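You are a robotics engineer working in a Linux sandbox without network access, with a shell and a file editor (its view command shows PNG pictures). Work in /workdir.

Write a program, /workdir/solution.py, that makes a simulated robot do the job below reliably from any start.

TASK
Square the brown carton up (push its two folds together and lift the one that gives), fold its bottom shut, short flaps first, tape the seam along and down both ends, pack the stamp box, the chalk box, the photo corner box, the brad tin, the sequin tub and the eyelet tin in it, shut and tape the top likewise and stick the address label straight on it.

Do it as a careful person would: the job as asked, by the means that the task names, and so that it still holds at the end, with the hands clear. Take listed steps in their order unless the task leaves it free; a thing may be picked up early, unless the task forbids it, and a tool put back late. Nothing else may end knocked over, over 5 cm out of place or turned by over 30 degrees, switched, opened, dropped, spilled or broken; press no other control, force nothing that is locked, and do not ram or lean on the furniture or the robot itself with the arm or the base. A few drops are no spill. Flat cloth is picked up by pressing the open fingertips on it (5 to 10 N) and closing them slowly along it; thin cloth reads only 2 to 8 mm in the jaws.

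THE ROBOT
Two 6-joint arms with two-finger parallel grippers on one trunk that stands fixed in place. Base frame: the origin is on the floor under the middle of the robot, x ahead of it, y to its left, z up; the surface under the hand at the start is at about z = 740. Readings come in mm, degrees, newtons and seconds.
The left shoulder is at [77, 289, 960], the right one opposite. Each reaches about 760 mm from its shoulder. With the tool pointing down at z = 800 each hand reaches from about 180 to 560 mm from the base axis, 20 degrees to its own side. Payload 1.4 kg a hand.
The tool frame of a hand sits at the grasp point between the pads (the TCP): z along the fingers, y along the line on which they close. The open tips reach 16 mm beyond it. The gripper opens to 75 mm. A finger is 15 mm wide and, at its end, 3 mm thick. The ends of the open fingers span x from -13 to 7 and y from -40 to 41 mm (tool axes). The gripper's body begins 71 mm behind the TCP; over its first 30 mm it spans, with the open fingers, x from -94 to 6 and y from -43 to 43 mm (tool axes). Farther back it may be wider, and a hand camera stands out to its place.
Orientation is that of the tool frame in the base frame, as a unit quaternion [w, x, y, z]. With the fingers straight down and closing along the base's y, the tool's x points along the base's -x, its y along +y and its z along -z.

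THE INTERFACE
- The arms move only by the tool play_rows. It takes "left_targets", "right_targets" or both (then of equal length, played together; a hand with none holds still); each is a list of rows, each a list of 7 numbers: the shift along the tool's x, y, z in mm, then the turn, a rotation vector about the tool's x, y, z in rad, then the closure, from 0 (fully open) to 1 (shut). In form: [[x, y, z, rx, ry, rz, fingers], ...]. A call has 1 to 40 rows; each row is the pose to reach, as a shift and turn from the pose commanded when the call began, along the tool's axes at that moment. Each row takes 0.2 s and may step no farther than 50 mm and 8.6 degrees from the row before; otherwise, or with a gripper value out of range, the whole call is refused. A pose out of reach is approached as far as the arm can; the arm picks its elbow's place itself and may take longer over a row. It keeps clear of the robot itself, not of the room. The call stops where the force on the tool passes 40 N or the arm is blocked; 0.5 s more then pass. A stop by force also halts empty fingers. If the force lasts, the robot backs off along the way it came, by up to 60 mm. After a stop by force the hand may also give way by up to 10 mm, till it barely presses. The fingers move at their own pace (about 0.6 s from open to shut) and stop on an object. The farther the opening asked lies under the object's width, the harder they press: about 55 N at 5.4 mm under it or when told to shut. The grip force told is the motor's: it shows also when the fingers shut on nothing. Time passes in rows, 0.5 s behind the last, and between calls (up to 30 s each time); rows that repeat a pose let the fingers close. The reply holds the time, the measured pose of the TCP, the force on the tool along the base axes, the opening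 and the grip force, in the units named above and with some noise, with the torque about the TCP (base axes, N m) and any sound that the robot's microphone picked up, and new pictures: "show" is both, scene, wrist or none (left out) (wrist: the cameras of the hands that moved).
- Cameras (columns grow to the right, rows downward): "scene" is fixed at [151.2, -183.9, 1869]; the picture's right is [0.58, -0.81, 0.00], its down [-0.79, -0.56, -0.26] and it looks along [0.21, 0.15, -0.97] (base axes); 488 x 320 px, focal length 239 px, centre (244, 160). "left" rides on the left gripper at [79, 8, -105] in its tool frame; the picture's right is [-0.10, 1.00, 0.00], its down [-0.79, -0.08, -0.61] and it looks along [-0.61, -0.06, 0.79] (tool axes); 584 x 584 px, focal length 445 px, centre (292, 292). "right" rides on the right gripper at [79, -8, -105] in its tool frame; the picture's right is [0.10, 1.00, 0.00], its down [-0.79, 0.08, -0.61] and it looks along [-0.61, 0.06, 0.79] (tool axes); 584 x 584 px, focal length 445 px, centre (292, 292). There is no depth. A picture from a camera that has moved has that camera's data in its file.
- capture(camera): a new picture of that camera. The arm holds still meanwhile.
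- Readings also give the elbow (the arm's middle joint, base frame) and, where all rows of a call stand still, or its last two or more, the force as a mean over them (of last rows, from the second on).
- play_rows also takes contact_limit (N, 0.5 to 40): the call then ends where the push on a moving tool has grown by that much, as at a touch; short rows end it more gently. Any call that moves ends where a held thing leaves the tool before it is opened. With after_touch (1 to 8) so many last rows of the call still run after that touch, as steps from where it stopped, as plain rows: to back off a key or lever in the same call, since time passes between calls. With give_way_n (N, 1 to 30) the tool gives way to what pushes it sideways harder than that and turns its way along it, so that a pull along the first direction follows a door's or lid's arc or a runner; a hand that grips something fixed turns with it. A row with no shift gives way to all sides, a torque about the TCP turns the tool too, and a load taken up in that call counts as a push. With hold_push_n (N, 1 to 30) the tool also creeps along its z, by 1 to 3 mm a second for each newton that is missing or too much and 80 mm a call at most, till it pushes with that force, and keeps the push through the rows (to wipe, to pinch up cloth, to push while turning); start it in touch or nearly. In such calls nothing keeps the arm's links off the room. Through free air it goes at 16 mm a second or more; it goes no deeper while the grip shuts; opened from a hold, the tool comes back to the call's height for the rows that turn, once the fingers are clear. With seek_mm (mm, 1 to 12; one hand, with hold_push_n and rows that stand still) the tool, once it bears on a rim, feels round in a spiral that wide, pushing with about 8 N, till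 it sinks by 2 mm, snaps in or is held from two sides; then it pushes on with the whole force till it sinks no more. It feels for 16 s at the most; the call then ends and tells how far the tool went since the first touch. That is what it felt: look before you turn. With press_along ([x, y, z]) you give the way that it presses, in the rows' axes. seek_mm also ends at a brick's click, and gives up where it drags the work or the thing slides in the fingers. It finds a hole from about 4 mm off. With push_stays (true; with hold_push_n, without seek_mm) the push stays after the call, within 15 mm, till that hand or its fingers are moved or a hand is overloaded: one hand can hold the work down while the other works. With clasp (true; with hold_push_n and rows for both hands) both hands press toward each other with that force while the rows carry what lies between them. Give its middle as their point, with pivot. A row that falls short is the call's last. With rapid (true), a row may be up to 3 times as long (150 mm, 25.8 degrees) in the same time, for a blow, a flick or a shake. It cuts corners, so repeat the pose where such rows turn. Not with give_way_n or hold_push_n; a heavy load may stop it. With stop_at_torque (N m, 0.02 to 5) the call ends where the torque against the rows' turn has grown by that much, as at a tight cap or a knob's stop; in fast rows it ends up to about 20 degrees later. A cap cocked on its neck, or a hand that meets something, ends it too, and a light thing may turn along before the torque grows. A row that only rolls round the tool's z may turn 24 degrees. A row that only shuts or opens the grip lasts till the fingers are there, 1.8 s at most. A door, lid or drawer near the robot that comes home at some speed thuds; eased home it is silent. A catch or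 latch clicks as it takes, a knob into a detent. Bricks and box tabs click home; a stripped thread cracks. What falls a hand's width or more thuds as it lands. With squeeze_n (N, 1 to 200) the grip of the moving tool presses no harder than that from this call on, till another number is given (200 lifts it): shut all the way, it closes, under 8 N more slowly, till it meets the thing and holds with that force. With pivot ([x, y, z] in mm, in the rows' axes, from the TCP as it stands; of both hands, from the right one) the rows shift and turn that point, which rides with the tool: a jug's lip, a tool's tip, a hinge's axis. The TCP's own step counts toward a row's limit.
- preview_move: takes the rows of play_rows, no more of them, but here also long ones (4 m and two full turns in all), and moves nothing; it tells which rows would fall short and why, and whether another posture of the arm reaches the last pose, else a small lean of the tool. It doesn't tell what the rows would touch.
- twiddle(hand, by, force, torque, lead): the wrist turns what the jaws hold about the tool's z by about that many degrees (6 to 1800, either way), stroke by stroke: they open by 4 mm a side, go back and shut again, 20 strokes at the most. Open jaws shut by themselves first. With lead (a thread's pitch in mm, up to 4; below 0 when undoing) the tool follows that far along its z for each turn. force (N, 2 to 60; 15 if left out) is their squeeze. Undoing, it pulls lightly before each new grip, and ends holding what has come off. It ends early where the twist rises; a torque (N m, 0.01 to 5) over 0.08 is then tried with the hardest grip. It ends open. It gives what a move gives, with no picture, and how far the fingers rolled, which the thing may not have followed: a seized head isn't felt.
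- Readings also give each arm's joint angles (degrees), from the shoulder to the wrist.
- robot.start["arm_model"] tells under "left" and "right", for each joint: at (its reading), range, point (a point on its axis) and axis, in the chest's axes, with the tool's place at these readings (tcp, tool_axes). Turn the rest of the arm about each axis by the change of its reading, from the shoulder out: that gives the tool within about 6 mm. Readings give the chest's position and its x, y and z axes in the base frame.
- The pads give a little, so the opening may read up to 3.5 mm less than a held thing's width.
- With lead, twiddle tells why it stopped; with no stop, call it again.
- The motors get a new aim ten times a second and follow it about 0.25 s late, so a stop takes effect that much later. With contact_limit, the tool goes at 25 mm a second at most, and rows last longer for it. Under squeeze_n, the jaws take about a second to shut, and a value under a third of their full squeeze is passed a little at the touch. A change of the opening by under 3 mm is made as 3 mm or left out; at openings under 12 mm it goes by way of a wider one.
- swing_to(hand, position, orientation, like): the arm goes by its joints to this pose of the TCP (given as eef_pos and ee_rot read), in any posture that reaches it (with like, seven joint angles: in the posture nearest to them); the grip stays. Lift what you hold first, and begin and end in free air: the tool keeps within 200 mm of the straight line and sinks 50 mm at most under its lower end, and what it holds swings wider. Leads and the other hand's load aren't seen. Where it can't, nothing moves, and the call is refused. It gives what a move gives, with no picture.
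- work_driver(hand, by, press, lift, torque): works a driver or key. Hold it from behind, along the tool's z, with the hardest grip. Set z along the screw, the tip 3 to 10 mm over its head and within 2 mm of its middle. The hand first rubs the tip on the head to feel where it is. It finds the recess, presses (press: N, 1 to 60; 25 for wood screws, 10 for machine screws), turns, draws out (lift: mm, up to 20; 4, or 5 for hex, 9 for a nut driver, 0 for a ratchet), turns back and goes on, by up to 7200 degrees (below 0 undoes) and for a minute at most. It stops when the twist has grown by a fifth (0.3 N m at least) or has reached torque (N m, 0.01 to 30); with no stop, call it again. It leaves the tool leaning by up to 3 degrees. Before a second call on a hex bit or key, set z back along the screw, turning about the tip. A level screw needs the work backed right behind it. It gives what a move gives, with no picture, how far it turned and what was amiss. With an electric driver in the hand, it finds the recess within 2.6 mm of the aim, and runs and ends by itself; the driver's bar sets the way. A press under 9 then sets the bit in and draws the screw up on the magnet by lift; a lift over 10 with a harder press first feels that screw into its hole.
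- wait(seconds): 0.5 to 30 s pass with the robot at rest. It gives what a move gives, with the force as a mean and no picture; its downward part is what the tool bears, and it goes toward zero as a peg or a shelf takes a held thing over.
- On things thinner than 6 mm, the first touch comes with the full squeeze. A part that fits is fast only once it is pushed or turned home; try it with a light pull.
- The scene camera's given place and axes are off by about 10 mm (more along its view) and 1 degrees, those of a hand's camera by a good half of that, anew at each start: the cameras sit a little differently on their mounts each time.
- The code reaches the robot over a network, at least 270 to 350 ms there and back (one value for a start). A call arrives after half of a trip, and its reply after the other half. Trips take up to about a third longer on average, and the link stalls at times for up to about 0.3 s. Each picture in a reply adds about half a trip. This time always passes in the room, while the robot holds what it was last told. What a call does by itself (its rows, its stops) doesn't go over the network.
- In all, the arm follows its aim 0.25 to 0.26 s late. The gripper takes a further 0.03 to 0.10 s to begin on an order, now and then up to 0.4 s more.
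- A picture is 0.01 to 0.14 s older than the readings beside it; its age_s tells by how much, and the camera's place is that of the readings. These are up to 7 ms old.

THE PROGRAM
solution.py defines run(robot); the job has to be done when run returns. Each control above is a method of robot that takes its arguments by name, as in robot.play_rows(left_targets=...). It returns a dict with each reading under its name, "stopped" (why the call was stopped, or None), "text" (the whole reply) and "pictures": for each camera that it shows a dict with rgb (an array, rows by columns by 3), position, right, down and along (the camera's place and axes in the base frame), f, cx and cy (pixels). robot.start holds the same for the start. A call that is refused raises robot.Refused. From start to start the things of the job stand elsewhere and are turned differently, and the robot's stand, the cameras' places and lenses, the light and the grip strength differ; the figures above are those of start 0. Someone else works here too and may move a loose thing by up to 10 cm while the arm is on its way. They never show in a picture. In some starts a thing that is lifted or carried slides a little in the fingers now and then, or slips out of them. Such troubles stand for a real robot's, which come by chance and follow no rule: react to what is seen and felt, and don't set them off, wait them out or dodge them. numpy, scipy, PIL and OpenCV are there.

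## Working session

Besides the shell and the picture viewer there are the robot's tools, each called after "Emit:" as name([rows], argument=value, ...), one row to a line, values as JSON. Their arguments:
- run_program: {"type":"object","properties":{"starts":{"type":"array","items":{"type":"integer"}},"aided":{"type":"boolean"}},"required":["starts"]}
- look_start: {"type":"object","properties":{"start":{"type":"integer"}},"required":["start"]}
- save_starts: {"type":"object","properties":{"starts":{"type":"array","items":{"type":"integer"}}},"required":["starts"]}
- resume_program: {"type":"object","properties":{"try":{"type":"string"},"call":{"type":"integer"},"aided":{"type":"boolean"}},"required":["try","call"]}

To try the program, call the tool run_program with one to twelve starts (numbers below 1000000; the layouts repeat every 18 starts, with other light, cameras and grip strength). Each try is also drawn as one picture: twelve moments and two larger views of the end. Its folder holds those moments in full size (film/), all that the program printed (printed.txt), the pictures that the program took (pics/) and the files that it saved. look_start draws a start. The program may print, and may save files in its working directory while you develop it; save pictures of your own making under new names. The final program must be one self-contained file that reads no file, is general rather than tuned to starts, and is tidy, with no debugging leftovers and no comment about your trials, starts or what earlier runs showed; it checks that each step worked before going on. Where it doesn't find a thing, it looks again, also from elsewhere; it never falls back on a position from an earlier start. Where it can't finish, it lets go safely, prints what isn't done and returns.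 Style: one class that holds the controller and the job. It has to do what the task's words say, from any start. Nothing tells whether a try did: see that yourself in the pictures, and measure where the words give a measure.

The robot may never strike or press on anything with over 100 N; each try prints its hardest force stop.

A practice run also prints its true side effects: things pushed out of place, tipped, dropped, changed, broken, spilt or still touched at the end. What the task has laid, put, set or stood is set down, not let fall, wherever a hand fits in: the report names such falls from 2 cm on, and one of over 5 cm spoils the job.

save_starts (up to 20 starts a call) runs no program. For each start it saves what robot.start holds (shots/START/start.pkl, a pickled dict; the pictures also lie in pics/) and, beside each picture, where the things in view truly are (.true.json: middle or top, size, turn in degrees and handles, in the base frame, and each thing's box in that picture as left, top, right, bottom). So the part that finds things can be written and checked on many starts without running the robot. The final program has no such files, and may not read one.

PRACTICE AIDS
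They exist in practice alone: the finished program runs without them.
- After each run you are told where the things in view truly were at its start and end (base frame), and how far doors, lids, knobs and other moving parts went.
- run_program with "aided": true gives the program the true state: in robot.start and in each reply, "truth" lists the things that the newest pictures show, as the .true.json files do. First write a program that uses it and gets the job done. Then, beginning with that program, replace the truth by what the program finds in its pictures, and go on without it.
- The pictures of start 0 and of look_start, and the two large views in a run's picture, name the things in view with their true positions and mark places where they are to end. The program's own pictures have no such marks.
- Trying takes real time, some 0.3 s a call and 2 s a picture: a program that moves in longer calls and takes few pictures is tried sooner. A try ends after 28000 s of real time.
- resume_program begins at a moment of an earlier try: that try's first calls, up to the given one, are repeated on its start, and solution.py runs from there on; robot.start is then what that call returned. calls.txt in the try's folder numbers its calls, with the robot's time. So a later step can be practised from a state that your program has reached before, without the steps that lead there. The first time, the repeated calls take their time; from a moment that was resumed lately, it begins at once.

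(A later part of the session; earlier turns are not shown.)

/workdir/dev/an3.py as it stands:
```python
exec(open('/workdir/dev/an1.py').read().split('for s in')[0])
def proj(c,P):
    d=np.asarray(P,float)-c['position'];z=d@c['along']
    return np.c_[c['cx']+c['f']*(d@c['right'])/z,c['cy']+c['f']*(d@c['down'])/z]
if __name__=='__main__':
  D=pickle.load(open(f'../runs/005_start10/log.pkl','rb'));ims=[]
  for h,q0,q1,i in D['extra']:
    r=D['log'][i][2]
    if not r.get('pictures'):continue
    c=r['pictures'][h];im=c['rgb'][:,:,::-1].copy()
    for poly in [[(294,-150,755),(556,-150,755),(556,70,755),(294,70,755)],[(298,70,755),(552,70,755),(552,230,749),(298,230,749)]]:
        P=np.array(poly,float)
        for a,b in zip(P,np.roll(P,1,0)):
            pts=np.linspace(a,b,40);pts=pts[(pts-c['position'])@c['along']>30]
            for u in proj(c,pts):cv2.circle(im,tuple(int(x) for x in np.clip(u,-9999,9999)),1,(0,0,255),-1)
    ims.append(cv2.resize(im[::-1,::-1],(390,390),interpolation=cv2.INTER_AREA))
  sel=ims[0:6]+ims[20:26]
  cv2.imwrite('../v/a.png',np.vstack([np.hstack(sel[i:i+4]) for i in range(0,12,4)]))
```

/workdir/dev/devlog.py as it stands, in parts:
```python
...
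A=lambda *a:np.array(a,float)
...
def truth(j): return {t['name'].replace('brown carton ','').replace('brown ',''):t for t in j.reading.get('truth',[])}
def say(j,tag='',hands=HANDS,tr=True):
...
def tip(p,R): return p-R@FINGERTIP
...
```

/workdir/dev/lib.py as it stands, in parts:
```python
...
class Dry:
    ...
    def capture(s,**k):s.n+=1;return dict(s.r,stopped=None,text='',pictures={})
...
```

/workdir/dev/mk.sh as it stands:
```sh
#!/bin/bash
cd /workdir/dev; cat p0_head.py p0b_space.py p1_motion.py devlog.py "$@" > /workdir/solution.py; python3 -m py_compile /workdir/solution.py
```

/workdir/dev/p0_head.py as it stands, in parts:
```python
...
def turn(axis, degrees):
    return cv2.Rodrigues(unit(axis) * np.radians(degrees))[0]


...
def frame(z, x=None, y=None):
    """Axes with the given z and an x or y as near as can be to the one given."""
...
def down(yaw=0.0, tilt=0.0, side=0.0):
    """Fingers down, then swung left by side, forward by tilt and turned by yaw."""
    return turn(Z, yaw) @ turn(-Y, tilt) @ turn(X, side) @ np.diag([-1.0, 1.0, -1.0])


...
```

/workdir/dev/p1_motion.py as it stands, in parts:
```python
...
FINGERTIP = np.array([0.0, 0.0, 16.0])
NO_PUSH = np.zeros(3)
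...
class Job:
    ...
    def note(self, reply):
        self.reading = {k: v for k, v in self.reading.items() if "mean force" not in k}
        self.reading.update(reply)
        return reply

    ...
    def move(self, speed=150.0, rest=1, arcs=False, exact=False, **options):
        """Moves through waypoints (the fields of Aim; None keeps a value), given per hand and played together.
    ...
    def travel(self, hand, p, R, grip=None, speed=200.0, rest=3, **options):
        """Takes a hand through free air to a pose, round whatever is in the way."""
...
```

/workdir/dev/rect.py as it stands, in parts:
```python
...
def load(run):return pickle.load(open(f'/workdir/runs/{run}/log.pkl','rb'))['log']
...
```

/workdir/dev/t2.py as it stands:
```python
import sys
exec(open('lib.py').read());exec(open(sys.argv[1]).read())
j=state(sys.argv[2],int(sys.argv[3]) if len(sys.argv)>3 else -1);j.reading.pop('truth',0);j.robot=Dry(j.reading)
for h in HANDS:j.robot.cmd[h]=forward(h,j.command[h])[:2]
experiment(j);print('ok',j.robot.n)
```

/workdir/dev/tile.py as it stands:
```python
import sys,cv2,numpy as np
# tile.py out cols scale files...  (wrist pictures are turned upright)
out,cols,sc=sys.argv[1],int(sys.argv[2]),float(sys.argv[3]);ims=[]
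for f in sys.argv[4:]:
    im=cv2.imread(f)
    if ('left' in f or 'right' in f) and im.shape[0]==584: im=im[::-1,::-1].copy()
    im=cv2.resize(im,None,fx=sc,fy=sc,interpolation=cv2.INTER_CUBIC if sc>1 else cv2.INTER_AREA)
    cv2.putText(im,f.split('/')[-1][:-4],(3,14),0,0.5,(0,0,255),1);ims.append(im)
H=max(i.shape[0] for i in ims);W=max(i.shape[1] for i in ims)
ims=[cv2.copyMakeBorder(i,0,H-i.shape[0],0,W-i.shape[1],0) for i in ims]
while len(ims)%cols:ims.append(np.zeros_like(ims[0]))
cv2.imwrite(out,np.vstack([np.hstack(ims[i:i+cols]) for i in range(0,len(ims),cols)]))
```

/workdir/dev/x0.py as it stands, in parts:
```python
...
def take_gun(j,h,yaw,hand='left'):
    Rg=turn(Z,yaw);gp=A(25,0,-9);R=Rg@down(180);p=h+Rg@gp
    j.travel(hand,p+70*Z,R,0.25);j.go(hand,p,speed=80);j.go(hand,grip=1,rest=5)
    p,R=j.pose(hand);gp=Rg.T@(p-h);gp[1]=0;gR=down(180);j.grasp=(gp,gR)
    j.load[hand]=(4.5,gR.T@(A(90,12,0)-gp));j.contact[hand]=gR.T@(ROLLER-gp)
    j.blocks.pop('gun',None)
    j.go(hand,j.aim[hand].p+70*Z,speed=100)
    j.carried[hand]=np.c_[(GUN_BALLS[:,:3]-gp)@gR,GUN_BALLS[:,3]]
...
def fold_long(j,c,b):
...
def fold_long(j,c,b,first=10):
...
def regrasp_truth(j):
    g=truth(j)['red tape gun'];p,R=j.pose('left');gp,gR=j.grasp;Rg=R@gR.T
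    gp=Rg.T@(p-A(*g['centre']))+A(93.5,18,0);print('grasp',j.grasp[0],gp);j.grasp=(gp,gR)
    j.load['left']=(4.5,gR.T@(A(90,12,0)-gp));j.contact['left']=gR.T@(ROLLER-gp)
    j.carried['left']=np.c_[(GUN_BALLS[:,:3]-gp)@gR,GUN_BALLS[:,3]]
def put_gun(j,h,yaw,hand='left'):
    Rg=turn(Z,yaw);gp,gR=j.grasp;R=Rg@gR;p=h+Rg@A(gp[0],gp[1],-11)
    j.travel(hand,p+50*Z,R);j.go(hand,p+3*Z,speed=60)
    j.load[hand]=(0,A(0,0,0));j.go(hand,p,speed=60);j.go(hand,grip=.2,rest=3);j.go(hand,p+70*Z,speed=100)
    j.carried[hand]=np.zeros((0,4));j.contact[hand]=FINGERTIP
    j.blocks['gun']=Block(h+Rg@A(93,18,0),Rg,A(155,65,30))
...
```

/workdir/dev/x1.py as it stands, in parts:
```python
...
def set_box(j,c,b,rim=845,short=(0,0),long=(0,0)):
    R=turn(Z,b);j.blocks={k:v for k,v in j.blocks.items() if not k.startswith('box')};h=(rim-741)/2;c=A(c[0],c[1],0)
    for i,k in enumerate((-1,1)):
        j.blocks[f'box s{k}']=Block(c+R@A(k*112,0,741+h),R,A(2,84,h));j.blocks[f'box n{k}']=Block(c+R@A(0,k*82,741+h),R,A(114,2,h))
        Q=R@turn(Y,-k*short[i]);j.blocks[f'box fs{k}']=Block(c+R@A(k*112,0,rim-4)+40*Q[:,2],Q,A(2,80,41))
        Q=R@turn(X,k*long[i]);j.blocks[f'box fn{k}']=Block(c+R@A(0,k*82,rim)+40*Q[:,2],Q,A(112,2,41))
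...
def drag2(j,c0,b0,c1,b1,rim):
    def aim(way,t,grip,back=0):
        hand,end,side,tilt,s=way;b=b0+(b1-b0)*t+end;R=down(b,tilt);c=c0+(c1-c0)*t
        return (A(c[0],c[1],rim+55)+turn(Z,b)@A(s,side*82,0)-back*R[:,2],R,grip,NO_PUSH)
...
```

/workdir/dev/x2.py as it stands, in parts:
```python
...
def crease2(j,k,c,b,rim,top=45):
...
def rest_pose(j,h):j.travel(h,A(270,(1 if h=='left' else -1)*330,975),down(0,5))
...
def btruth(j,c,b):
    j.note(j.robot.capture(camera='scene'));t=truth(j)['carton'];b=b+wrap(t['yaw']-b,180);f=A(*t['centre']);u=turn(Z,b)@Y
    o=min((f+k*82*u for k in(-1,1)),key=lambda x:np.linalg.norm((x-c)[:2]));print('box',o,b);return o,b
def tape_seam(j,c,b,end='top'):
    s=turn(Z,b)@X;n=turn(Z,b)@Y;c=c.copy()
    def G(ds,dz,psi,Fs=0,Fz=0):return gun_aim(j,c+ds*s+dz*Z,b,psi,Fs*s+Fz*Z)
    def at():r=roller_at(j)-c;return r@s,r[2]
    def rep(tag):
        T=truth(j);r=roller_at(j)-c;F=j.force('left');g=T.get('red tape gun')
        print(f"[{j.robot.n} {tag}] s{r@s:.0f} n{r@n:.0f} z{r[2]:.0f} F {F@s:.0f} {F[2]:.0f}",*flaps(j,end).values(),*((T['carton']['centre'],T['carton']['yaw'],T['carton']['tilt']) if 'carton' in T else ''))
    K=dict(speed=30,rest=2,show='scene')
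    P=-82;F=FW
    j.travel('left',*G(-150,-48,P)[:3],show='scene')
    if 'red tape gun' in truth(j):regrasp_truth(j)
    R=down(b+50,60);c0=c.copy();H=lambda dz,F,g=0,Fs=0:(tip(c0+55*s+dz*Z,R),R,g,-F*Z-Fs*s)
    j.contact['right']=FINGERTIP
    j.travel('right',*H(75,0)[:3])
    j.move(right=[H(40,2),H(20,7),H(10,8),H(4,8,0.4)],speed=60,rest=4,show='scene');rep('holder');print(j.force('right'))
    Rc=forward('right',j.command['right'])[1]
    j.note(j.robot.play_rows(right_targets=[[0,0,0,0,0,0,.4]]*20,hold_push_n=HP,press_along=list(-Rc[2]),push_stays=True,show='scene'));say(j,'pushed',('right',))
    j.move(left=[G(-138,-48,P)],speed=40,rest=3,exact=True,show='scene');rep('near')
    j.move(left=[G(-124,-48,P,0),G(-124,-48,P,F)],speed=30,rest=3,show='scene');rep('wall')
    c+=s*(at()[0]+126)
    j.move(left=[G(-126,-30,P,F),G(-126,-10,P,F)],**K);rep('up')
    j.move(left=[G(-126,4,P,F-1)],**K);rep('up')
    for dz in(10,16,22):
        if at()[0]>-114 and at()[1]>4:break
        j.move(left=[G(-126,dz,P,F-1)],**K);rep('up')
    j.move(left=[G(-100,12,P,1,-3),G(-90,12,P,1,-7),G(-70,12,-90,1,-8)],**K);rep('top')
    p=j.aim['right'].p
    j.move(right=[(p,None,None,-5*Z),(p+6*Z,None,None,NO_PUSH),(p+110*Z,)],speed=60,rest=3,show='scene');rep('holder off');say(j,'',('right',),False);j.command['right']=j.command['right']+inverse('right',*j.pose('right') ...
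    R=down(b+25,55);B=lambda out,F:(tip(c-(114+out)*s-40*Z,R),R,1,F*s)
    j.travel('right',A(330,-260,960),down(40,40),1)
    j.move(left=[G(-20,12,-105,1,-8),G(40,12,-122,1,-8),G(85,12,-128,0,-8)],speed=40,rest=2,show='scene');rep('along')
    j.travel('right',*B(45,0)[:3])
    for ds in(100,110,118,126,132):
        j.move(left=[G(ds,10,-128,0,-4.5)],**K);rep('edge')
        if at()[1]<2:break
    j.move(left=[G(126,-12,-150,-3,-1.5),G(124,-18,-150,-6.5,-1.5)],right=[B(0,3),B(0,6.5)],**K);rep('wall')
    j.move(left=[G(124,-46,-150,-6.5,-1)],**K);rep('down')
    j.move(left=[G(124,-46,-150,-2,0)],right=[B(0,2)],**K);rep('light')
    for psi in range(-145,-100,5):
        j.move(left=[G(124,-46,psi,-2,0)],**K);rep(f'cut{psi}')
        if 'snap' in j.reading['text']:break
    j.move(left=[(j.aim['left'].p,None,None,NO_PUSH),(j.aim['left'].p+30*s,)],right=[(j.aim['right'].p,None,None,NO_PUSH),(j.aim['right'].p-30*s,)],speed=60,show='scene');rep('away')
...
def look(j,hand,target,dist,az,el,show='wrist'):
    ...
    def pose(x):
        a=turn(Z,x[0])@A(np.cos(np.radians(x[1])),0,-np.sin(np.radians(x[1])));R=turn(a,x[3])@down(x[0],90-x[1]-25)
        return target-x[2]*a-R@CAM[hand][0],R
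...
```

Emit:
resume_program(try="092_start10", call=331, aided=true)

```text
start 10: the program ran to its end; ended at 1156 s after 12 calls; force stops 0; side effects: swap label is still touched; picture: runs/096_start10/film.png
truly, at the start (base frame, mm): brown carton middle [425.0, 120.0, 743.0], turned -90.0 degrees; stamp box middle [292.0, -210.0, 756.0], turned -115.0 degrees; brown carton inside top [380.0, 120.0, 825.0], turned -90.0 degrees; chalk box middle [455.0, -221.0, 752.0], turned 52.0 degrees; photo corner box middle [447.0, -447.0, 757.0], turned -46.0 degrees; brad tin middle [598.0, -246.0, 752.0], turned -57.0 degrees; sequin tub middle [318.0, -399.0, 759.0], turned -71.0 degrees; eyelet tin middle [584.0, 459.0, 755.0], turned -74.0 degrees; address label middle [545.0, -358.0, 815.0], turned -90.0 degrees; brown carton left bottom flap middle [338.0, 150.0, 750.0], turned to 0.0 degrees (shut 90.0, open 0.0); brown carton front bottom flap middle [334.0, 120.0, 743.0], turned to 0.0 degrees (shut 90.0, open 0.0); brown carton left wall middle [425.0, 150.0, 750.0], turned to 2.0 degrees (shut 90.0, open 0.0); brown carton back bottom flap middle [334.0, -40.0, 753.0], turned to 0.0 degrees (shut 90.0, open 0.0); brown carton back wall middle [425.0, -40.0, 753.0], turned to 178.0 degrees (shut 90.0, open 0.0); brown carton left top flap middle [512.0, 150.0, 750.0], turned to 0.0 degrees (shut 90.0, open 0.0); brown carton front top flap middle [516.0, 120.0, 743.0], turned to 0.0 degrees (shut 90.0, open 0.0)
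truly, at the end (base frame, mm): brown carton middle [385.0, 180.0, 794.0], turned 30.0 degrees; address label middle [462.0, -357.0, 892.0], turned -90.0 degrees; label feeder middle [571.0, -358.0, 777.0], turned -90.0 degrees; brown carton back top flap middle [445.0, 73.0, 844.0], turned to 90.1 degrees (shut 90.0, open 0.0); carton leaflet middle [744.0, 40.0, 873.0], turned -90.0 degrees; brown carton left wall middle [328.0, 53.0, 794.0], turned to 89.9 degrees (shut 90.0, open 0.0); brown carton front top flap middle [405.0, 144.0, 845.0], turned to 90.0 degrees (shut 90.0, open 0.0)
truly, parts that move: brown carton left bottom flap turns from 90 (shut) to 0 (open) degrees: 0 at the start, 0 to 0 on the way, 0 at the end; brown carton front bottom flap turns from 90 (shut) to 0 (open) degrees: 0 at the start, 0 to 0 on the way, 0 at the end; brown carton left wall turns from 90 (shut) to 0 (open) degrees: 2 at the start, 2 to 89.9 on the way, 89.9 at the end; brown carton back bottom flap turns from 90 (shut) to 0 (open) degrees: 0 at the start, 0 to 0 on the way, 0 at the end; brown carton back wall turns from 90 (shut) to 0 (open) degrees: 178 at the start, 178 to 178 on the way, 178 at the end; brown carton left top flap turns from 90 (shut) to 0 (open) degrees: 0 at the start, 0 to 0 on the way, 0 at the end; brown carton front top flap turns from 90 (shut) to 0 (open) degrees: 0 at the start, 0 to 90 on the way, 90 at the end; brown carton right wall turns from 90 (shut) to 0 (open) degrees: 89.9 at the start, 89.9 to 89.9 on the way, 89.9 at the end
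state 0.0 /workdir/runs/093_start10/states.pkl
[-99.4  24.7 420.   36.9] 28
[4 at] t=1142 | r p[ 492. -358.  821.] e[-0.8  0.2 -0.6] er0.2 F[-4. -1.  5.] w45
    address label {'centre': [545.0, -358.0, 815.0], 'size': [76.0, 114.0, 0.0], 'yaw': -90.0, 'tilt': 0, 'foot_top_z': [814.0, 816.0]}
    label feeder {'centre': [571.0, -358.0, 777.0], 'size': [120.0, 118.0, 75.0], 'yaw': -90.0, 'tilt': 0, 'foot_top_z': [740.0, 815.0]}
[6 shut] t=1145 | r p[ 494. -358.  828.] e[ 1.7 -0.2  6.4] er1.9 F[-5. -1.  5.] w0
    address label {'centre': [548.0, -358.0, 823.0], 'size': [76.0, 114.0, 0.0], 'yaw': -90.0, 'tilt': 0, 'foot_top_z': [815.0, 830.0]}
    label feeder {'centre': [571.0, -358.0, 777.0], 'size': [120.0, 118.0, 75.0], 'yaw': -90.0, 'tilt': 0, 'foot_top_z': [740.0, 815.0]}
[7 lift] t=1147 | r p[ 477. -358.  830.] e[-5.5 -0.  -6.6] er1.3 F[ 3.  0. -7.] w0
    address label {'centre': [530.0, -357.0, 823.0], 'size': [76.0, 114.0, 0.0], 'yaw': -90.0, 'tilt': 0, 'foot_top_z': [815.0, 832.0]}
    label feeder {'centre': [571.0, -358.0, 777.0], 'size': [120.0, 118.0, 75.0], 'yaw': -90.0, 'tilt': 0, 'foot_top_z': [740.0, 815.0]}
[9 lift] t=1151 | r p[ 448. -357.  864.] e[-4.7  0.9 -7.5] er1.3 F[ 4.  2. -7.] w0
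    address label {'centre': [497.0, -357.0, 841.0], 'size': [76.0, 114.0, 0.0], 'yaw': -90.0, 'tilt': 29, 'foot_top_z': [815.0, 867.0]}
    label feeder {'centre': [571.0, -358.0, 777.0], 'size': [120.0, 118.0, 75.0], 'yaw': -90.0, 'tilt': 0, 'foot_top_z': [740.0, 815.0]}
[11 lift] t=1155 | r p[ 419. -358.  923.] e[-3.4  0.5 -9. ] er1.5 F[ 5.  1. -4.] w0
    address label {'centre': [462.0, -357.0, 892.0], 'size': [76.0, 114.0, 0.0], 'yaw': -90.0, 'tilt': 40, 'foot_top_z': [858.0, 926.0]}
    label feeder {'centre': [571.0, -358.0, 777.0], 'size': [120.0, 118.0, 75.0], 'yaw': -90.0, 'tilt': 0, 'foot_top_z': [740.0, 815.0]}
```

```bash
cd /workdir/runs/096_start10/pics; ls; python3 /workdir/dev/tile.py /workdir/v/a.png 3 0.75 $(ls *left.png | tail -4) $(ls *right.png | tail -2)
```

```text
409_left.json
409_left.png
412_right.json
412_right.png
412_scene.json
412_scene.png
413_left.json
413_left.png
414_scene.json
414_scene.png
415_scene.json
415_scene.png
416_left.json
416_left.png
417_scene.json
417_scene.png
418_left.json
418_left.png
419_right.json
419_right.png
419_scene.json
419_scene.png
420_left.json
420_left.png
```

View /workdir/v/a.png

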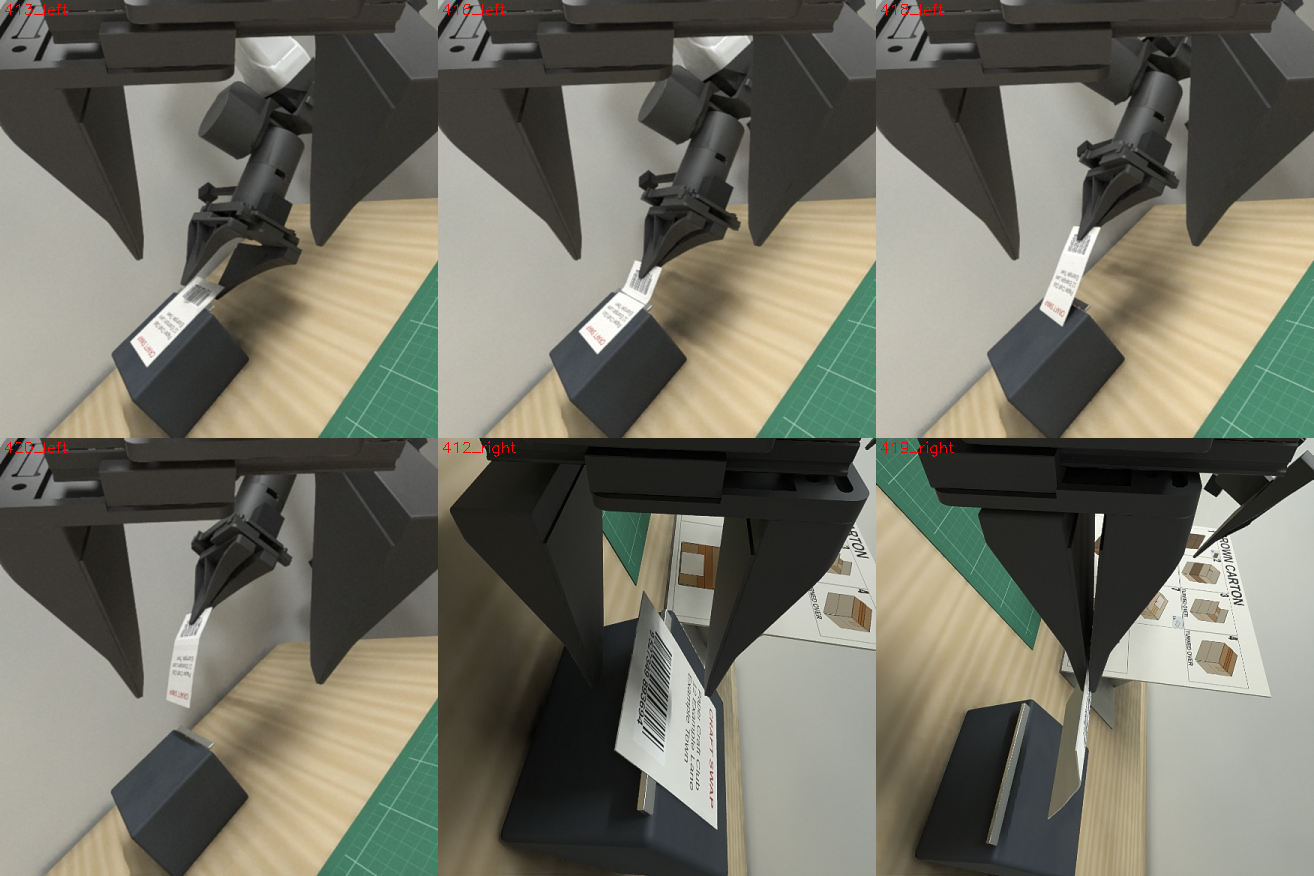

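```bash
cd /workdir/dev; cat > e40.py <<'E'
def lab_axes(az,pitch,side=-1):
    z=turn(Z,az)@A(np.cos(np.radians(pitch)),0,-np.sin(np.radians(pitch)));return frame(z,x=side*turn(Z,az)@Y)
def experiment(j):
    c,b=A(425,108,847),30;s=turn(Z,b)@X;n=turn(Z,b)@Y
    def lsay(tag):
        T=truth(j);t=T.get('address label');p,R=j.pose('right');e=p+R@FINGERTIP-c
        print(j.robot.n,tag,'tip',A(e@s,e@n,e[2]),'label',t and (A((A(*t['centre'])-c)@s,(A(*t['centre'])-c)@n),t['yaw'],t['tilt'],t['foot_top_z']),T.get('carton',{}).get('centre'))
    R=lab_axes(b,30);G=lambda ds,dz,g=1:(tip(c+ds*s-38*n+dz*Z,R),R,g)
    j.travel('left',A(380,330,1000),down(-30,30),1)
    j.carried['right']=np.array([(x,0,z,12) for x in(-30,0,30) for z in(20,50,80,105)],float)
    j.travel('right',*G(-35,110),show='scene');lsay('over');j.carried['right']=np.zeros((0,4))
    j.move(right=[G(-30,75)],speed=50,rest=3,exact=True,show='scene');lsay('low')
    for ds,dz in((-26,55),(-33,35),(-39,18),(-40,7)):
        j.move(right=[G(ds,dz)],speed=40,rest=2,show='scene');lsay('lay')
    RL=down(-40,35);P=lambda ds,dz,F=0,dn=-38:(tip(c+ds*s+dn*n+dz*Z,RL),RL,.8,-F*Z)
    j.travel('left',*P(35,45)[:3],show='both');lsay('left over')
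    j.move(left=[P(35,5),P(35,0,5)],speed=40,rest=3,exact=True,show='both');lsay('pressed')
    j.move(right=[G(-40,9,.85)],rest=4,show='scene');lsay('open')
    for ds,dz in((-50,8),(-60,8),(-80,10),(-110,30)):
        j.move(right=[G(ds,dz,.85)],speed=30,rest=2,show='scene');lsay('back')
    j.note(j.robot.capture(camera='left'))
    j.travel('right',A(330,-250,950),down(0,20),0)
    j.move(left=[P(35,15),P(-10,15),P(-10,0,4),P(-48,0,4),P(-48,50)],speed=40,rest=1,show='both');lsay('smoothed')
    look(j,'left',c,260,-50,60)
E
python3 t2.py e40.py 096 | tail -3 && ./mk.sh x0.py x1.py x2.py e40.py
```

```text
17 smoothed tip [-256.5 -265.3   88. ] label None None
[-50.  60. 260.   0.] 30
ok 18
```

Emit:
resume_program(try="096_start10", call=343, aided=true)

```text
start 10: the program ran to its end; ended at 1208 s after 18 calls; force stops 0; side effects: none; picture: runs/097_start10/film.png
truly, at the start (base frame, mm): brown carton middle [425.0, 120.0, 743.0], turned -90.0 degrees; stamp box middle [292.0, -210.0, 756.0], turned -115.0 degrees; brown carton inside top [380.0, 120.0, 825.0], turned -90.0 degrees; chalk box middle [455.0, -221.0, 752.0], turned 52.0 degrees; photo corner box middle [447.0, -447.0, 757.0], turned -46.0 degrees; brad tin middle [598.0, -246.0, 752.0], turned -57.0 degrees; sequin tub middle [318.0, -399.0, 759.0], turned -71.0 degrees; eyelet tin middle [584.0, 459.0, 755.0], turned -74.0 degrees; address label middle [545.0, -358.0, 815.0], turned -90.0 degrees; brown carton left bottom flap middle [338.0, 150.0, 750.0], turned to 0.0 degrees (shut 90.0, open 0.0); brown carton front bottom flap middle [334.0, 120.0, 743.0], turned to 0.0 degrees (shut 90.0, open 0.0); brown carton left wall middle [425.0, 150.0, 750.0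], turned to 2.0 degrees (shut 90.0, open 0.0); brown carton back bottom flap middle [334.0, -40.0, 753.0], turned to 0.0 degrees (shut 90.0, open 0.0); brown carton back wall middle [425.0, -40.0, 753.0], turned to 178.0 degrees (shut 90.0, open 0.0); brown carton left top flap middle [512.0, 150.0, 750.0], turned to 0.0 degrees (shut 90.0, open 0.0); brown carton front top flap middle [516.0, 120.0, 743.0], turned to 0.0 degrees (shut 90.0, open 0.0)
truly, at the end (base frame, mm): brown carton middle [377.0, 171.0, 794.0], turned 27.0 degrees; address label middle [432.0, 57.0, 847.0], turned -62.0 degrees; brown carton front top flap middle [396.0, 135.0, 845.0], turned to 89.9 degrees (shut 90.0, open 0.0); brown carton left top flap middle [351.0, 65.0, 841.0], turned to 90.0 degrees (shut 90.0, open 0.0); brown carton back top flap middle [433.0, 61.0, 844.0], turned to 90.3 degrees (shut 90.0, open 0.0); brown carton right top flap middle [478.0, 130.0, 841.0], turned to 90.0 degrees (shut 90.0, open 0.0); brown carton left wall middle [315.0, 47.0, 794.0], turned to 89.9 degrees (shut 90.0, open 0.0); brown carton right wall middle [514.0, 149.0, 794.0], turned to 89.9 degrees (shut 90.0, open 0.0); brown carton back wall middle [452.0, 25.0, 794.0], turned to 90.1 degrees (shut 90.0, open 0.0); label feeder middle [571.0, -358.0, 777.0], turned -90.0 degrees; carton leaflet middle [744.0, 40.0, 873.0], turned -90.0 degrees
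truly, parts that move: brown carton left bottom flap turns from 90 (shut) to 0 (open) degrees: 0 at the start, 0 to 0 on the way, 0 at the end; brown carton front bottom flap turns from 90 (shut) to 0 (open) degrees: 0 at the start, 0 to 0 on the way, 0 at the end; brown carton left wall turns from 90 (shut) to 0 (open) degrees: 2 at the start, 2 to 89.9 on the way, 89.9 at the end; brown carton back bottom flap turns from 90 (shut) to 0 (open) degrees: 0 at the start, 0 to 0 on the way, 0 at the end; brown carton back wall turns from 90 (shut) to 0 (open) degrees: 178 at the start, 90.1 to 178 on the way, 90.1 at the end; brown carton left top flap turns from 90 (shut) to 0 (open) degrees: 0 at the start, 0 to 90 on the way, 90 at the end; brown carton front top flap turns from 90 (shut) to 0 (open) degrees: 0 at the start, 0 to 90 on the way, 89.9 at the end; brown carton right wall turns from 90 (shut) to 0 (open) degrees: 89.9 at the start, 89.9 to 89.9 on the way, 89.9 at the end
state 1.0 /workdir/runs/096_start10/states.pkl
2 over tip [-36.  -33.5 110. ] label (array([ -9.9, -31.2]), -59.0, 44, [891.0, 965.0]) [385.0, 180.0, 794.0]
3 low tip [-29.7 -42.6  75.3] label (array([ -3. , -43.3]), -60.0, 44, [855.0, 932.0]) [385.0, 180.0, 794.0]
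4 lay tip [-26.3 -41.8  56.1] label (array([  4.7, -41.9]), -59.0, 37, [846.0, 912.0]) [385.0, 180.0, 794.0]
5 lay tip [-32.9 -42.8  35. ] label (array([  3.7, -43.7]), -59.0, 23, [846.0, 891.0]) [385.0, 180.0, 794.0]
6 lay tip [-39.4 -43.1  16.8] label (array([ -1.3, -44.3]), -60.0, 7, [846.0, 873.0]) [385.0, 180.0, 794.0]
7 lay tip [-39.6 -42.3  11.4] label (array([ -0.8, -43.4]), -60.0, 1, [846.0, 867.0]) [385.0, 181.0, 794.0]
8 left over tip [-39.4 -41.8  11. ] label (array([ -0.8, -43.4]), -60.0, 1, [846.0, 866.0]) [386.0, 181.0, 794.0]
9 pressed tip [-39.2 -41.5  10.8] label (array([ -0.8, -43.4]), -60.0, 1, [846.0, 866.0]) [386.0, 182.0, 794.0]
10 open tip [-40.4 -43.4   8.9] label (array([ -1.7, -42.9]), -60.0, 0, [846.0, 858.0]) [386.0, 182.0, 794.0]
11 back tip [-48.7 -42.2   8.1] label (array([ -3. , -43.3]), -60.0, 0, [846.0, 854.0]) [386.0, 182.0, 794.0]
12 back tip [-57.8 -41.5   8.2] label (array([ -3. , -43.3]), -60.0, 0, [846.0, 849.0]) [386.0, 182.0, 794.0]
13 back tip [-80.  -41.1   8.1] label (array([ -3. , -43.3]), -60.0, 0, [846.0, 849.0]) [386.0, 182.0, 794.0]
14 back tip [-109.9  -42.2   28.1] label (array([ -3. , -43.3]), -60.0, 0, [846.0, 848.0]) [386.0, 182.0, 794.0]
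17 smoothed tip [-257.1 -264.5   89.5] label (array([-19.4, -47.7]), -62.0, 0, [846.0, 848.0]) [377.0, 171.0, 794.0]
[-50.  60. 260.   0.] 30
```

```bash
cd /workdir/runs/097_start10/pics; python3 /workdir/dev/tile.py /workdir/v/a.png 3 0.7 $(ls *left.png | tail -3)
```

```text
(no output)
```

View /workdir/v/a.png

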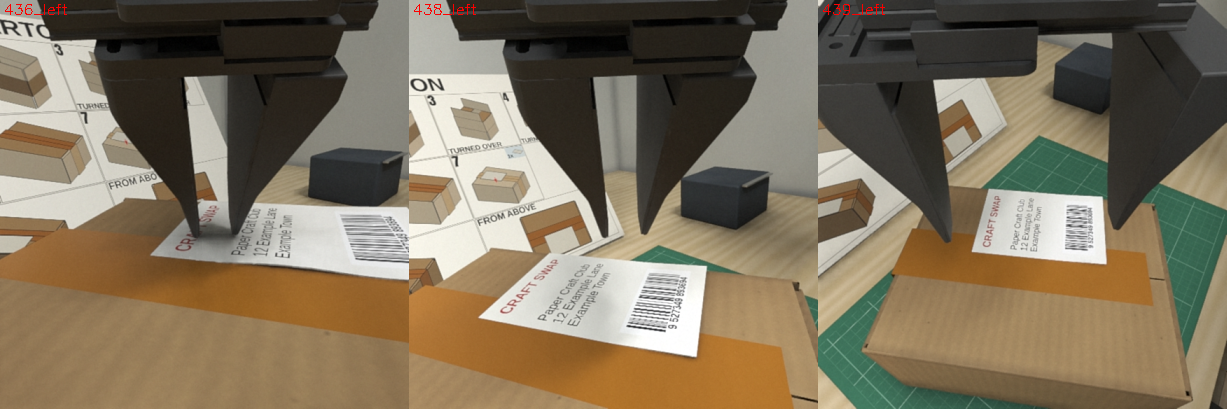

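```bash
cd /workdir; cat > /tmp/tab.py <<'E'
import json,glob,numpy as np
for n in range(18):
    T={}
    for f in glob.glob(f'shots/{n}/**/*.true.json',recursive=True):
        d=json.load(open(f));L=d if isinstance(d,list) else d.get('things',d.get('truth'))
        for t in L:T[t['name']]=t
    if n==0:print(sorted(T))
    def g(k,yaw=True):
        t=[v for m,v in T.items() if m==k]
        return '-' if not t else ('%d,%d'%tuple(t[0]['centre'][:2])+(',%d'%t[0]['yaw'] if yaw else ''))
    print(n,'C',g('brown carton'),'G',g('red tape gun'),'L',g('address label'),'F',g('carton leaflet'),'|',*[g(k,False) for k in('stamp box','chalk box','photo corner box','brad tin','sequin tub','eyelet tin')],'M',[v['centre'][:2] for m,v in T.items() if 'mat' in m])
E
python3 /tmp/tab.py; cat dev/an11.py
```

```text
['address label', 'brad tin', 'brown carton back bottom flap', 'brown carton back top flap', 'brown carton back wall', 'brown carton front bottom flap', 'brown carton front top flap', 'brown carton inside', 'brown carton left bottom flap', 'brown carton left top flap', 'brown carton left wall', 'chalk box', 'eyelet tin', 'photo corner box', 'sequin tub', 'stamp box']
0 C - G - L 485,-379,-60 F - | 253,-226 398,-221 530,-193 317,-395 615,-235 593,504 M []
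1 C 325,70,-90 G - L 445,-408,-90 F - | 219,-313 358,-280 498,-302 348,-384 362,-471 542,438 M []
2 C 313,27,-100 G - L 412,-466,-69 F - | - 492,-150 266,-284 214,-496 471,-332 498,423 M []
3 C 294,114,-80 G - L 489,-401,-88 F - | 389,-346 588,-211 292,-281 242,-440 332,-457 638,382 M []
4 C 431,120,-91 G - L 600,-330,-92 F - | 368,-372 536,-197 649,14 497,-379 464,-174 569,547 M []
5 C - G 421,232,1 L 618,-450,-94 F - | 375,-326 336,-433 589,1 458,-380 598,-255 671,257 M []
6 C 410,116,-80 G - L 597,-345,-79 F - | 370,-229 332,-416 531,-206 527,-468 438,-360 667,333 M []
7 C 467,139,-74 G - L 647,-326,-109 F - | 370,-193 536,-210 683,-207 350,-332 492,-299 712,353 M []
8 C 499,87,-106 G - L 709,-276,-106 F - | 333,-220 406,-310 498,-488 406,-416 533,-311 691,493 M []
9 C 346,58,-52 G - L 553,-318,-107 F - | 277,-289 353,-326 440,-252 441,-333 425,-429 541,438 M []
10 C 425,120,-90 G - L 545,-358,-90 F - | 292,-210 455,-221 447,-447 598,-246 318,-399 584,459 M []
11 C 446,47,-90 G - L 486,-343,-85 F - | 255,-267 400,-475 284,-368 267,-501 385,-295 542,408 M []
12 C 531,85,-117 G - L 653,-304,-78 F - | 353,-275 351,-366 447,-244 480,-356 553,-240 670,567 M []
13 C 425,170,-90 G - L 545,-308,-90 F - | 331,-165 490,-179 358,-383 370,-288 595,-206 623,488 M []
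14 C 490,121,-101 G - L 610,-375,-91 F - | 444,-289 474,-189 580,-195 - 525,-338 693,461 M []
15 C 472,37,-79 G - L 685,-430,-74 F - | 415,-396 637,-282 495,-282 481,-530 560,-465 629,436 M []
16 C 442,60,-98 G - L 504,-451,-124 F - | 303,-273 409,-263 631,-279 383,-420 600,-182 598,393 M []
17 C 325,70,-90 G - L 445,-408,-90 F - | 215,-266 278,-507 487,21 326,-375 413,-235 517,445 M []
exec(open('lib.py').read())
j=state('089',40);gR=j.grasp[1]
def setg(x):
    gp=A(x,0,-10);j.grasp=(gp,gR);j.load['left']=(4.5,gR.T@(A(90,12,0)-gp));j.contact['left']=gR.T@(ROLLER-gp);j.carried['left']=np.c_[(GUN_BALLS[:,:3]-gp)@gR,GUN_BALLS[:,3]]
j.contact['right']=FINGERTIP;j.trim={h:np.zeros(6) for h in HANDS}
RB=stacked(ROBOT_BLOCKS)
def cmd(h,a):
    q,room=inverse(h,a[0],a[1]);qc=j.lead(h,q,np.zeros(6),a[3]);r=np.degrees(min((qc-JOINT_RANGE[:,0]).min(),(JOINT_RANGE[:,1]-qc).min()));return q,qc,min(room,r)

BOXB=np.array([(x,y,z,1) for x in np.linspace(-114,114,7) for y in np.linspace(-84,84,5) for z in(745,)],float)
def ev(x,top,endpsi,edge,det=False):
    c=A(x[0],x[1],top);b=x[2];s=turn(Z,b)@X;Q=turn(Y,25)
    LF=stacked([Block(A(edge,40,740)+Q@A(30,0,132),Q,A(30,210,132))])
    G=lambda ds,dz,psi,Fs=0,Fz=0:gun_aim(j,c+ds*s+dz*Z,b,psi,Fs*s+Fz*Z)
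    R=down(b+x[4],x[5]);H=(tip(c+x[3]*s+4*Z,R),R,.5,-10*Z)
    qh,qhc,rh=cmd('right',H);Bh=arm_balls('right',qh,hand_balls(.5));Bhc=arm_balls('right',qhc,hand_balls(.5))
    p_,R_,pts,ax=forward('right',qh);Jv=np.cross(ax,p_-pts);give=np.sum(np.cross(p_+R_@FINGERTIP-pts,-Z)*ax,axis=1)/STIFFNESS;lag=np.sign(give)*lag_limit(qh)*(np.abs(give)>1e-3)
    Fm=max([F for F in np.arange(4,20,.1) if np.linalg.norm((lag+F*give)@Jv)<64+3.4*F] or [3])
    H=(tip(c+x[3]*s+4*Z,R),R,.5,-min(Fm,14)*Z);qh,qhc,rh=cmd('right',H);Bhc=arm_balls('right',qhc,hand_balls(.5))
    rooms=[rh];arm=[];plat=[];gun=[];lf=[gap_to_blocks(np.c_[BOXB[:,:3]@turn(Z,b).T+A(x[0],x[1],0),BOXB[:,3]],LF),gap_to_blocks(Bh,LF)]
    for i,a in enumerate([G(-142,-48,x[6]),G(-126,-48,x[6],4),G(-126,6,x[6],3),G(-80,12,min(x[6],-76),0,-7),G(126,10,-125,0,-4),G(126,-15,endpsi,-5),G(126,-50,endpsi,-5)]):
        q,qc,r=cmd('left',a);rooms.append(r);B=arm_balls('left',q,np.vstack([hand_balls(1),j.carried['left']]));plat.append(gap_to_blocks(B,RB));lf.append(gap_to_blocks(B,LF))
        if i<4:arm.append(gap_between(arm_balls('left',qc,hand_balls(1)),Bhc)-45);gun.append(gap_between(B,Bh)-10)
    if det:print('   room',np.round(rooms),'plat',np.round(plat[:3]),'arm',np.round(arm),'gun',np.round(gun),'F',round(Fm,1),'leaf',round(lf[0]),round(min(lf[1:])))
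    return min(2*min(rooms),min(plat),min(arm),min(gun),min(lf),3*(Fm-6))-max(0,abs(x[4])-55)-max(0,x[3]-90)-max(0,x[5]-62)-max(0,-88-x[6])
setg(28)
if __name__=='__main__':
 for edge in(510,600,700):
  for top in(847,926):
    for endpsi in(-145,):
        x,t=max((climb(lambda x:ev(x,top,endpsi,edge),(400,y0,b0,50,40,55,-75),(30,50,12,30,12,8,8),np.random.default_rng(b0),18) for b0,y0 in((5,-50),(25,0),(45,150))),key=lambda o:o[1])
        print(edge,top,endpsi,x,round(t));ev(x,top,endpsi,edge,True)
```

```bash
cd /workdir/dev; cat e30.py; cat ba2.py; cat rect.py
```

```text
SURVEY=[(9,21,1,69,19,-86),(32,15,13,35,-7,-94),(32,-68,41,64,-18,-93),(-4,3,45,51,62,22),(53,22,-8,66,12,108),(72,30,-2,77,-47,-5)]
def experiment(j):
    j.blocks['low']=Block(A(500,0,800),np.eye(3),A(400,900,60))
    j.blocks['far']=Block(A(750,0,900),np.eye(3),A(200,900,150))
    j.extra=[]
    def look(h,p,R):
        j.travel(h,p,R,0,rest=3,show='wrist');j.extra.append((h,j.robot.n,j.slack(h)))
    def side(h,i):
        k=1 if h=='left' else -1
        return (A(250,k*360,965),down(0,-8)) if i else (A(380,k*330,980),down(0,0))
    first,second=sorted(HANDS,key=lambda h:-abs(j.aim[h].p[1]))
    j.travel(first,*side(first,1),0)
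    for h in(second,first):
        for q in SURVEY:look(h,*forward(h,np.radians(q)*([-1,1,1,1,-1,-1] if h=='left' else 1))[:2])
        look(h,*side(h,0));look(h,*side(h,1))
    j.robot.capture(camera='scene')
import sys,time
exec(open('/workdir/dev/an3.py').read().split("if __name__")[0])
from scipy.spatial import ConvexHull
s=int(sys.argv[1]);V,M=pickle.load(open(f'ba{s}.pkl','rb'));f=445.3;N=len(V)
def box(x0,x1,y0,y1,z0,z1):return [(x,y,z) for x in(x0,x1) for y in(y0,y1) for z in(z0,z1)]
CP=np.array(box(294,556,-146,66,751,755)+box(294,556,14,226,741,745)+box(374.5,475.5,-150,70,751,755)+box(374.5,475.5,10,230,741,745)+box(298,552,-146,-145,747,751)+box(374.5,475.5,-150,-149,747,751)+box(298,552,225,226,745,749)+box(374.5,475.5,229,230,745,749),float)
for v in V:
    im=cv2.GaussianBlur(v['c']['rgb'],(0,0),0.8).astype(float);g=(im[...,1]-im[...,0])/(im.sum(2)/3+10)
    m=ndimage.binary_fill_holes(ndimage.binary_opening(ndimage.binary_closing(g>0.12,iterations=2),iterations=1))
    e=m&~ndimage.binary_erosion(m)&v['mask'];e[:4]=e[-4:]=0;e[:,:4]=e[:,-4:]=0
    yy,xx=np.nonzero(e);G=ndimage.gaussian_filter(m*1.,2);n=-np.c_[ndimage.sobel(G,1)[yy,xx],ndimage.sobel(G,0)[yy,xx]];n/=np.linalg.norm(n,axis=1)[:,None]+1e-9
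    uv=np.c_[xx,yy]+0.5*n;o=np.clip(np.round(uv+5*n).astype(int),0,583);col=im[o[:,1],o[:,0]]
    br=col[:,2]/col[:,0];wood=(br>0.62)&(col[:,0]>130)&(br<0.85);card=(br<0.6)&(col[:,0]>70)&(col[:,1]/col[:,0]>0.68)
    pick=lambda u:u[np.random.permutation(len(u))[:60]]
    v['em'],v['ec']=pick(uv[wood]),pick(uv[card])
ia,ib=M[:,0].astype(int),M[:,1].astype(int)
def poses(x):
    return np.array([v['C'] for v in V])+x[:,:3],Rotation.from_rotvec(np.radians(x[:,3:])).as_matrix()@np.array([v['A'] for v in V])
def dirs(uv,h,g):
    u=(uv-291.5)/(f*(1+g[5+h]/100))[...,None];return np.c_[u*(1+g[7]/100*(u**2).sum(1))[:,None],np.ones(len(uv))]
hid=np.array([v['h']=='right' for v in V]).astype(int)
def resid(C,A,g):
    ra=np.einsum('nij,nj->ni',A[ia],dirs(M[:,2:4],hid[ia],g));rb=np.einsum('nij,nj->ni',A[ib],dirs(M[:,4:6],hid[ib],g));b=C[ib]-C[ia]
    la,lb=np.cross(b,ra),np.cross(b,rb);out=[f*(la*rb).sum(1)/np.sqrt((la**2).sum(1)+(lb**2).sum(1))]
    for k,v in enumerate(V):
        d=dirs(v['em'],np.full(len(v['em']),hid[k]),g)@A[k].T;t=(740.7-C[k,2])/d[:,2];P=C[k]+d*t[:,None]
        l=(P-[g[0],g[1],0])@turn(Z,g[2]);out.append(np.maximum(np.abs(l[:,0])-g[3]/2,np.abs(l[:,1])-g[4]/2)*f/np.abs(t)*0.7)
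        d=dirs(v['ec'],np.full(len(v['ec']),hid[k]),g)@A[k].T;u=d[:,:2]/-d[:,2:];w=CP-C[k];eq=ConvexHull(w[:,:2]/-w[:,2:]).equations
        out.append((u@eq[:,:2].T+eq[:,2]).max(1)*f*d[:,2]**2/np.linalg.norm(d,axis=1)*0.8)
    return np.concatenate(out)
own=[np.stack([ia,ib],1)]+[np.full((len(v['em'])+len(v['ec']),2),k) for k,v in enumerate(V)];own=np.vstack(own)
def solve():
    x=np.zeros((N,6));g=np.array([425,40,0,310,440,0,0,0.]);pri=np.r_[np.tile([1/10]*3+[1/3]*3,N),0,0,0,0,0,.3,.3,.3]+1e-4
    for it,sc in enumerate([20,20,10,10,5,5,3,2,1.5,1,1,1]):
        r=resid(*poses(x),g);J=np.zeros((len(r),N*6+8),np.float32)
        for k in range(N):
            for j in range(6):
                y=x.copy();y[k,j]+=0.01;J[:,k*6+j]=(resid(*poses(y),g)-r)/0.01 if it%3==0 else Jold[:,k*6+j]
        for j in range(8):
            y=g.copy();y[j]+=0.01;J[:,N*6+j]=(resid(*poses(x),y)-r)/0.01
        Jold=J;w=1/(1+(r/sc)**2);Jd=J.astype(float)
        Hs=Jd.T@(Jd*w[:,None])+np.diag(pri**2);cur=np.r_[x.ravel(),0,0,0,0,0,g[5:]]
        d=np.linalg.solve(Hs,-Jd.T@(w*r)-pri**2*cur);x+=d[:-8].reshape(N,6);g+=d[-8:]
    print(np.median(np.abs(r[:len(M)])),np.median(np.abs(r[len(M):])),g)
    return x,g,Hs
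x,g,Hs=solve();C,A=poses(x);sd=np.sqrt(np.diag(np.linalg.inv(Hs)))[:-8].reshape(N,6)
for k,v in enumerate(V):v['Ct'],v['At'],v['sd'],v['H']=C[k],A[k],sd[k],Hs[k*6:k*6+6,k*6:k*6+6];del v['c'],v['mask']
pickle.dump(V,open(f'true{s}.pkl','wb'))
if s==10:
  for k,v in enumerate(V):
    if k%2==0:print(v['h'][0],v['A'].T@x[k,:3],v['R'].T@x[k,3:],sd[k,[0,3]])
import pickle,sys
exec(open('/workdir/dev/p0_head.py').read())
np.set_printoptions(precision=1,suppress=True,linewidth=170)
A=lambda *a:np.array(a,float)
OFF={'left':np.radians([0.4,0.66,-0.85,0.89,-0.43,-0.42]),'right':np.radians([0.47,-0.54,1.,-0.93,-1.44,1.53])}
def load(run):return pickle.load(open(f'/workdir/runs/{run}/log.pkl','rb'))['log']
def cam(r,h):
    p=r['pictures'][h];C=np.array(p['position']);M=np.column_stack([p['right'],p['down'],p['along']])
    if h!='scene':
        w,x,y,z=r[h+'_ee_rot'];R=Rotation.from_quat([x,y,z,w]).as_matrix();t=np.array(r[h+'_eef_pos'])
        q=inverse(h,t,R)[0];t2,R2=forward(h,q+OFF[h])[:2]
        C=t2+R2@R.T@(C-t);M=R2@R.T@M
    return C,M,p['f'],p['cx'],p['cy'],p['rgb']
def rect(c,o,u,v,ur,vr,s):
    C,M,f,cx,cy,im=c
    U,V=np.meshgrid(np.arange(*ur,1/s),np.arange(vr[1],vr[0],-1/s))
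    P=(o+U[...,None]*u+V[...,None]*v-C)@M
    out=cv2.remap(im[...,::-1].copy(),(cx+f*P[...,0]/P[...,2]-.5).astype('f4'),(cy+f*P[...,1]/P[...,2]-.5).astype('f4'),cv2.INTER_CUBIC)
    for a in range(int(np.ceil(ur[0]/20))*20,int(ur[1]),20):
        x=int((a-ur[0])*s);out[::6,x]=(255,255,0);cv2.putText(out,str(a),(x+2,12),0,.4,(0,0,255))
    for a in range(int(np.ceil(vr[0]/20))*20,int(vr[1]),20):
        y=min(int((vr[1]-a)*s),len(out)-1);out[y,::6]=(255,255,0);cv2.putText(out,str(a),(2,y-2),0,.4,(0,0,255))
    return out
```

```bash
cd /workdir/dev; python3 - <<'E'
s=open('x2.py').read()
a=s.index("    K=dict(speed=30,rest=2,show='scene')");b=s.index("CAM={")
new='''    K=dict(speed=30,rest=2,show='scene')
    P=-84;F=FW
    j.travel('left',*G(-150,-42,P)[:3],show='scene')
    if 'red tape gun' in truth(j):regrasp_truth(j)
    R=down(b+55,HT);c0=c.copy();H=lambda dz,F,g=0,Fs=0:(tip(c0+HS*s+dz*Z,R),R,g,-F*Z-Fs*s)
    j.contact['right']=FINGERTIP
    j.travel('right',*H(75,0)[:3])
    j.move(right=[H(40,2),H(20,7),H(10,9),H(4,HP,0.4)],speed=60,rest=4,show='scene');rep('holder');say(j,'',('right',),False)
    j.move(left=[G(-138,-42,P)],speed=40,rest=3,exact=True,show='scene');rep('near')
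    j.move(left=[G(-124,-42,P,0),G(-124,-42,P,F)],right=[H(4,HP,.4),H(4,HP,.4,3)],speed=30,rest=3,show='scene');rep('wall');say(j,'',('right',),False)
    c+=s*(at()[0]+121)
    j.move(left=[G(-121,-25,P,F),G(-121,-10,P,F)],**K);rep('up')
    j.move(left=[G(-121,4,P,F-1)],**K);rep('up')
    for dz in(10,16,22):
        if at()[0]>-114 and at()[1]>4:break
        j.move(left=[G(-121,dz,P,F-2)],**K);rep('up')
    j.move(left=[G(-100,12,P,1,-4),G(-90,12,P,1,-7),G(-70,12,-90,1,-8)],right=[H(4,HP,.4),H(4,7,.4)],**K);rep('top')
    p=j.aim['right'].p
    j.move(right=[(p,None,None,-5*Z),(p+6*Z,None,None,NO_PUSH),(p+110*Z,)],speed=60,rest=3,show='scene');rep('holder off')
    R=down(b+25,55);B=lambda out,F:(tip(c-(114+out)*s-40*Z,R),R,1,F*s)
    j.travel('right',A(330,-300,960),down(40,40),1)
    j.move(left=[G(-20,12,-105,1,-8),G(40,12,-122,1,-8),G(85,12,-128,0,-8)],speed=40,rest=2,show='scene');rep('along')
    j.travel('right',*B(45,0)[:3])
    for ds in(100,110,118,126,132):
        j.move(left=[G(ds,10,-128,0,-5.5)],**K);rep('edge')
        if at()[1]<2:break
    j.move(left=[G(126,-12,-147,-3,-1.5),G(124,-18,-147,-6.5,-1.5)],right=[B(0,3),B(0,6.5)],**K);rep('wall')
    j.move(left=[G(124,-46,-147,-6.5,-1)],**K);rep('down')
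    j.move(left=[G(124,-46,-147,-3,0)],right=[B(0,3)],**K);rep('light')
    for psi in range(-142,-100,5):
        j.move(left=[G(124,-46,psi,-3,0)],**K);rep(f'cut{psi}')
        if 'snap' in j.reading['text']:break
    j.move(left=[(j.aim['left'].p,None,None,NO_PUSH),(j.aim['left'].p+30*s,)],right=[(j.aim['right'].p,None,None,NO_PUSH),(j.aim['right'].p-30*s,)],speed=60,show='scene');rep('away')
'''
open('x2.py','w').write(s[:a]+new+s[b:])
E
cat > e41.py <<'E'
def experiment(j):
    c,b=btruth(j,A(415,100,0),32);set_box(j,c,b,short=(85,85))
    drag2(j,c,b,A(412,20,0),27,845)
    c,b=btruth(j,A(412,20,0),b);set_box(j,c,b,short=(85,85))
    rest_pose(j,'left');rest_pose(j,'right')
    for k in(1,3):rest_pose(j,crease2(j,k,c,b,845))
    c,b=btruth(j,c,b);set_box(j,c,b,short=(85,85),long=(18,18))
    c[2]=845;fold_long(j,c,b)
    c,b=btruth(j,c,b);set_box(j,c,b,short=(85,85),long=(53,53))
    j.travel('right',A(400,-280,1000),down(50,50),0)
    take_gun(j,A(316,543,769)+turn(Z,90)@A(-93.5,-18,0),90)
    j.note(j.robot.capture(camera='scene'));print('TAPE FROM',j.robot.n)
    c[2]=847;tape_seam(j,c,b)
    set_box(j,c,b,short=(90,90),long=(90,90))
    j.travel('right',A(300,-300,950),down(0,20),0)
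    j.travel('left',j.aim['left'].p+A(-60,80,60),j.aim['left'].R)
    put_gun(j,A(332,459,769),91)
    look(j,'right',c-114*turn(Z,b)@X-30*Z,260,60,45)
    look(j,'left',c+114*turn(Z,b)@X-30*Z,260,-100,50)
FW=7;HP=11;HS=25;HT=60
E
./mk.sh x0.py x1.py x2.py e41.py
```

```text
(no output)
```

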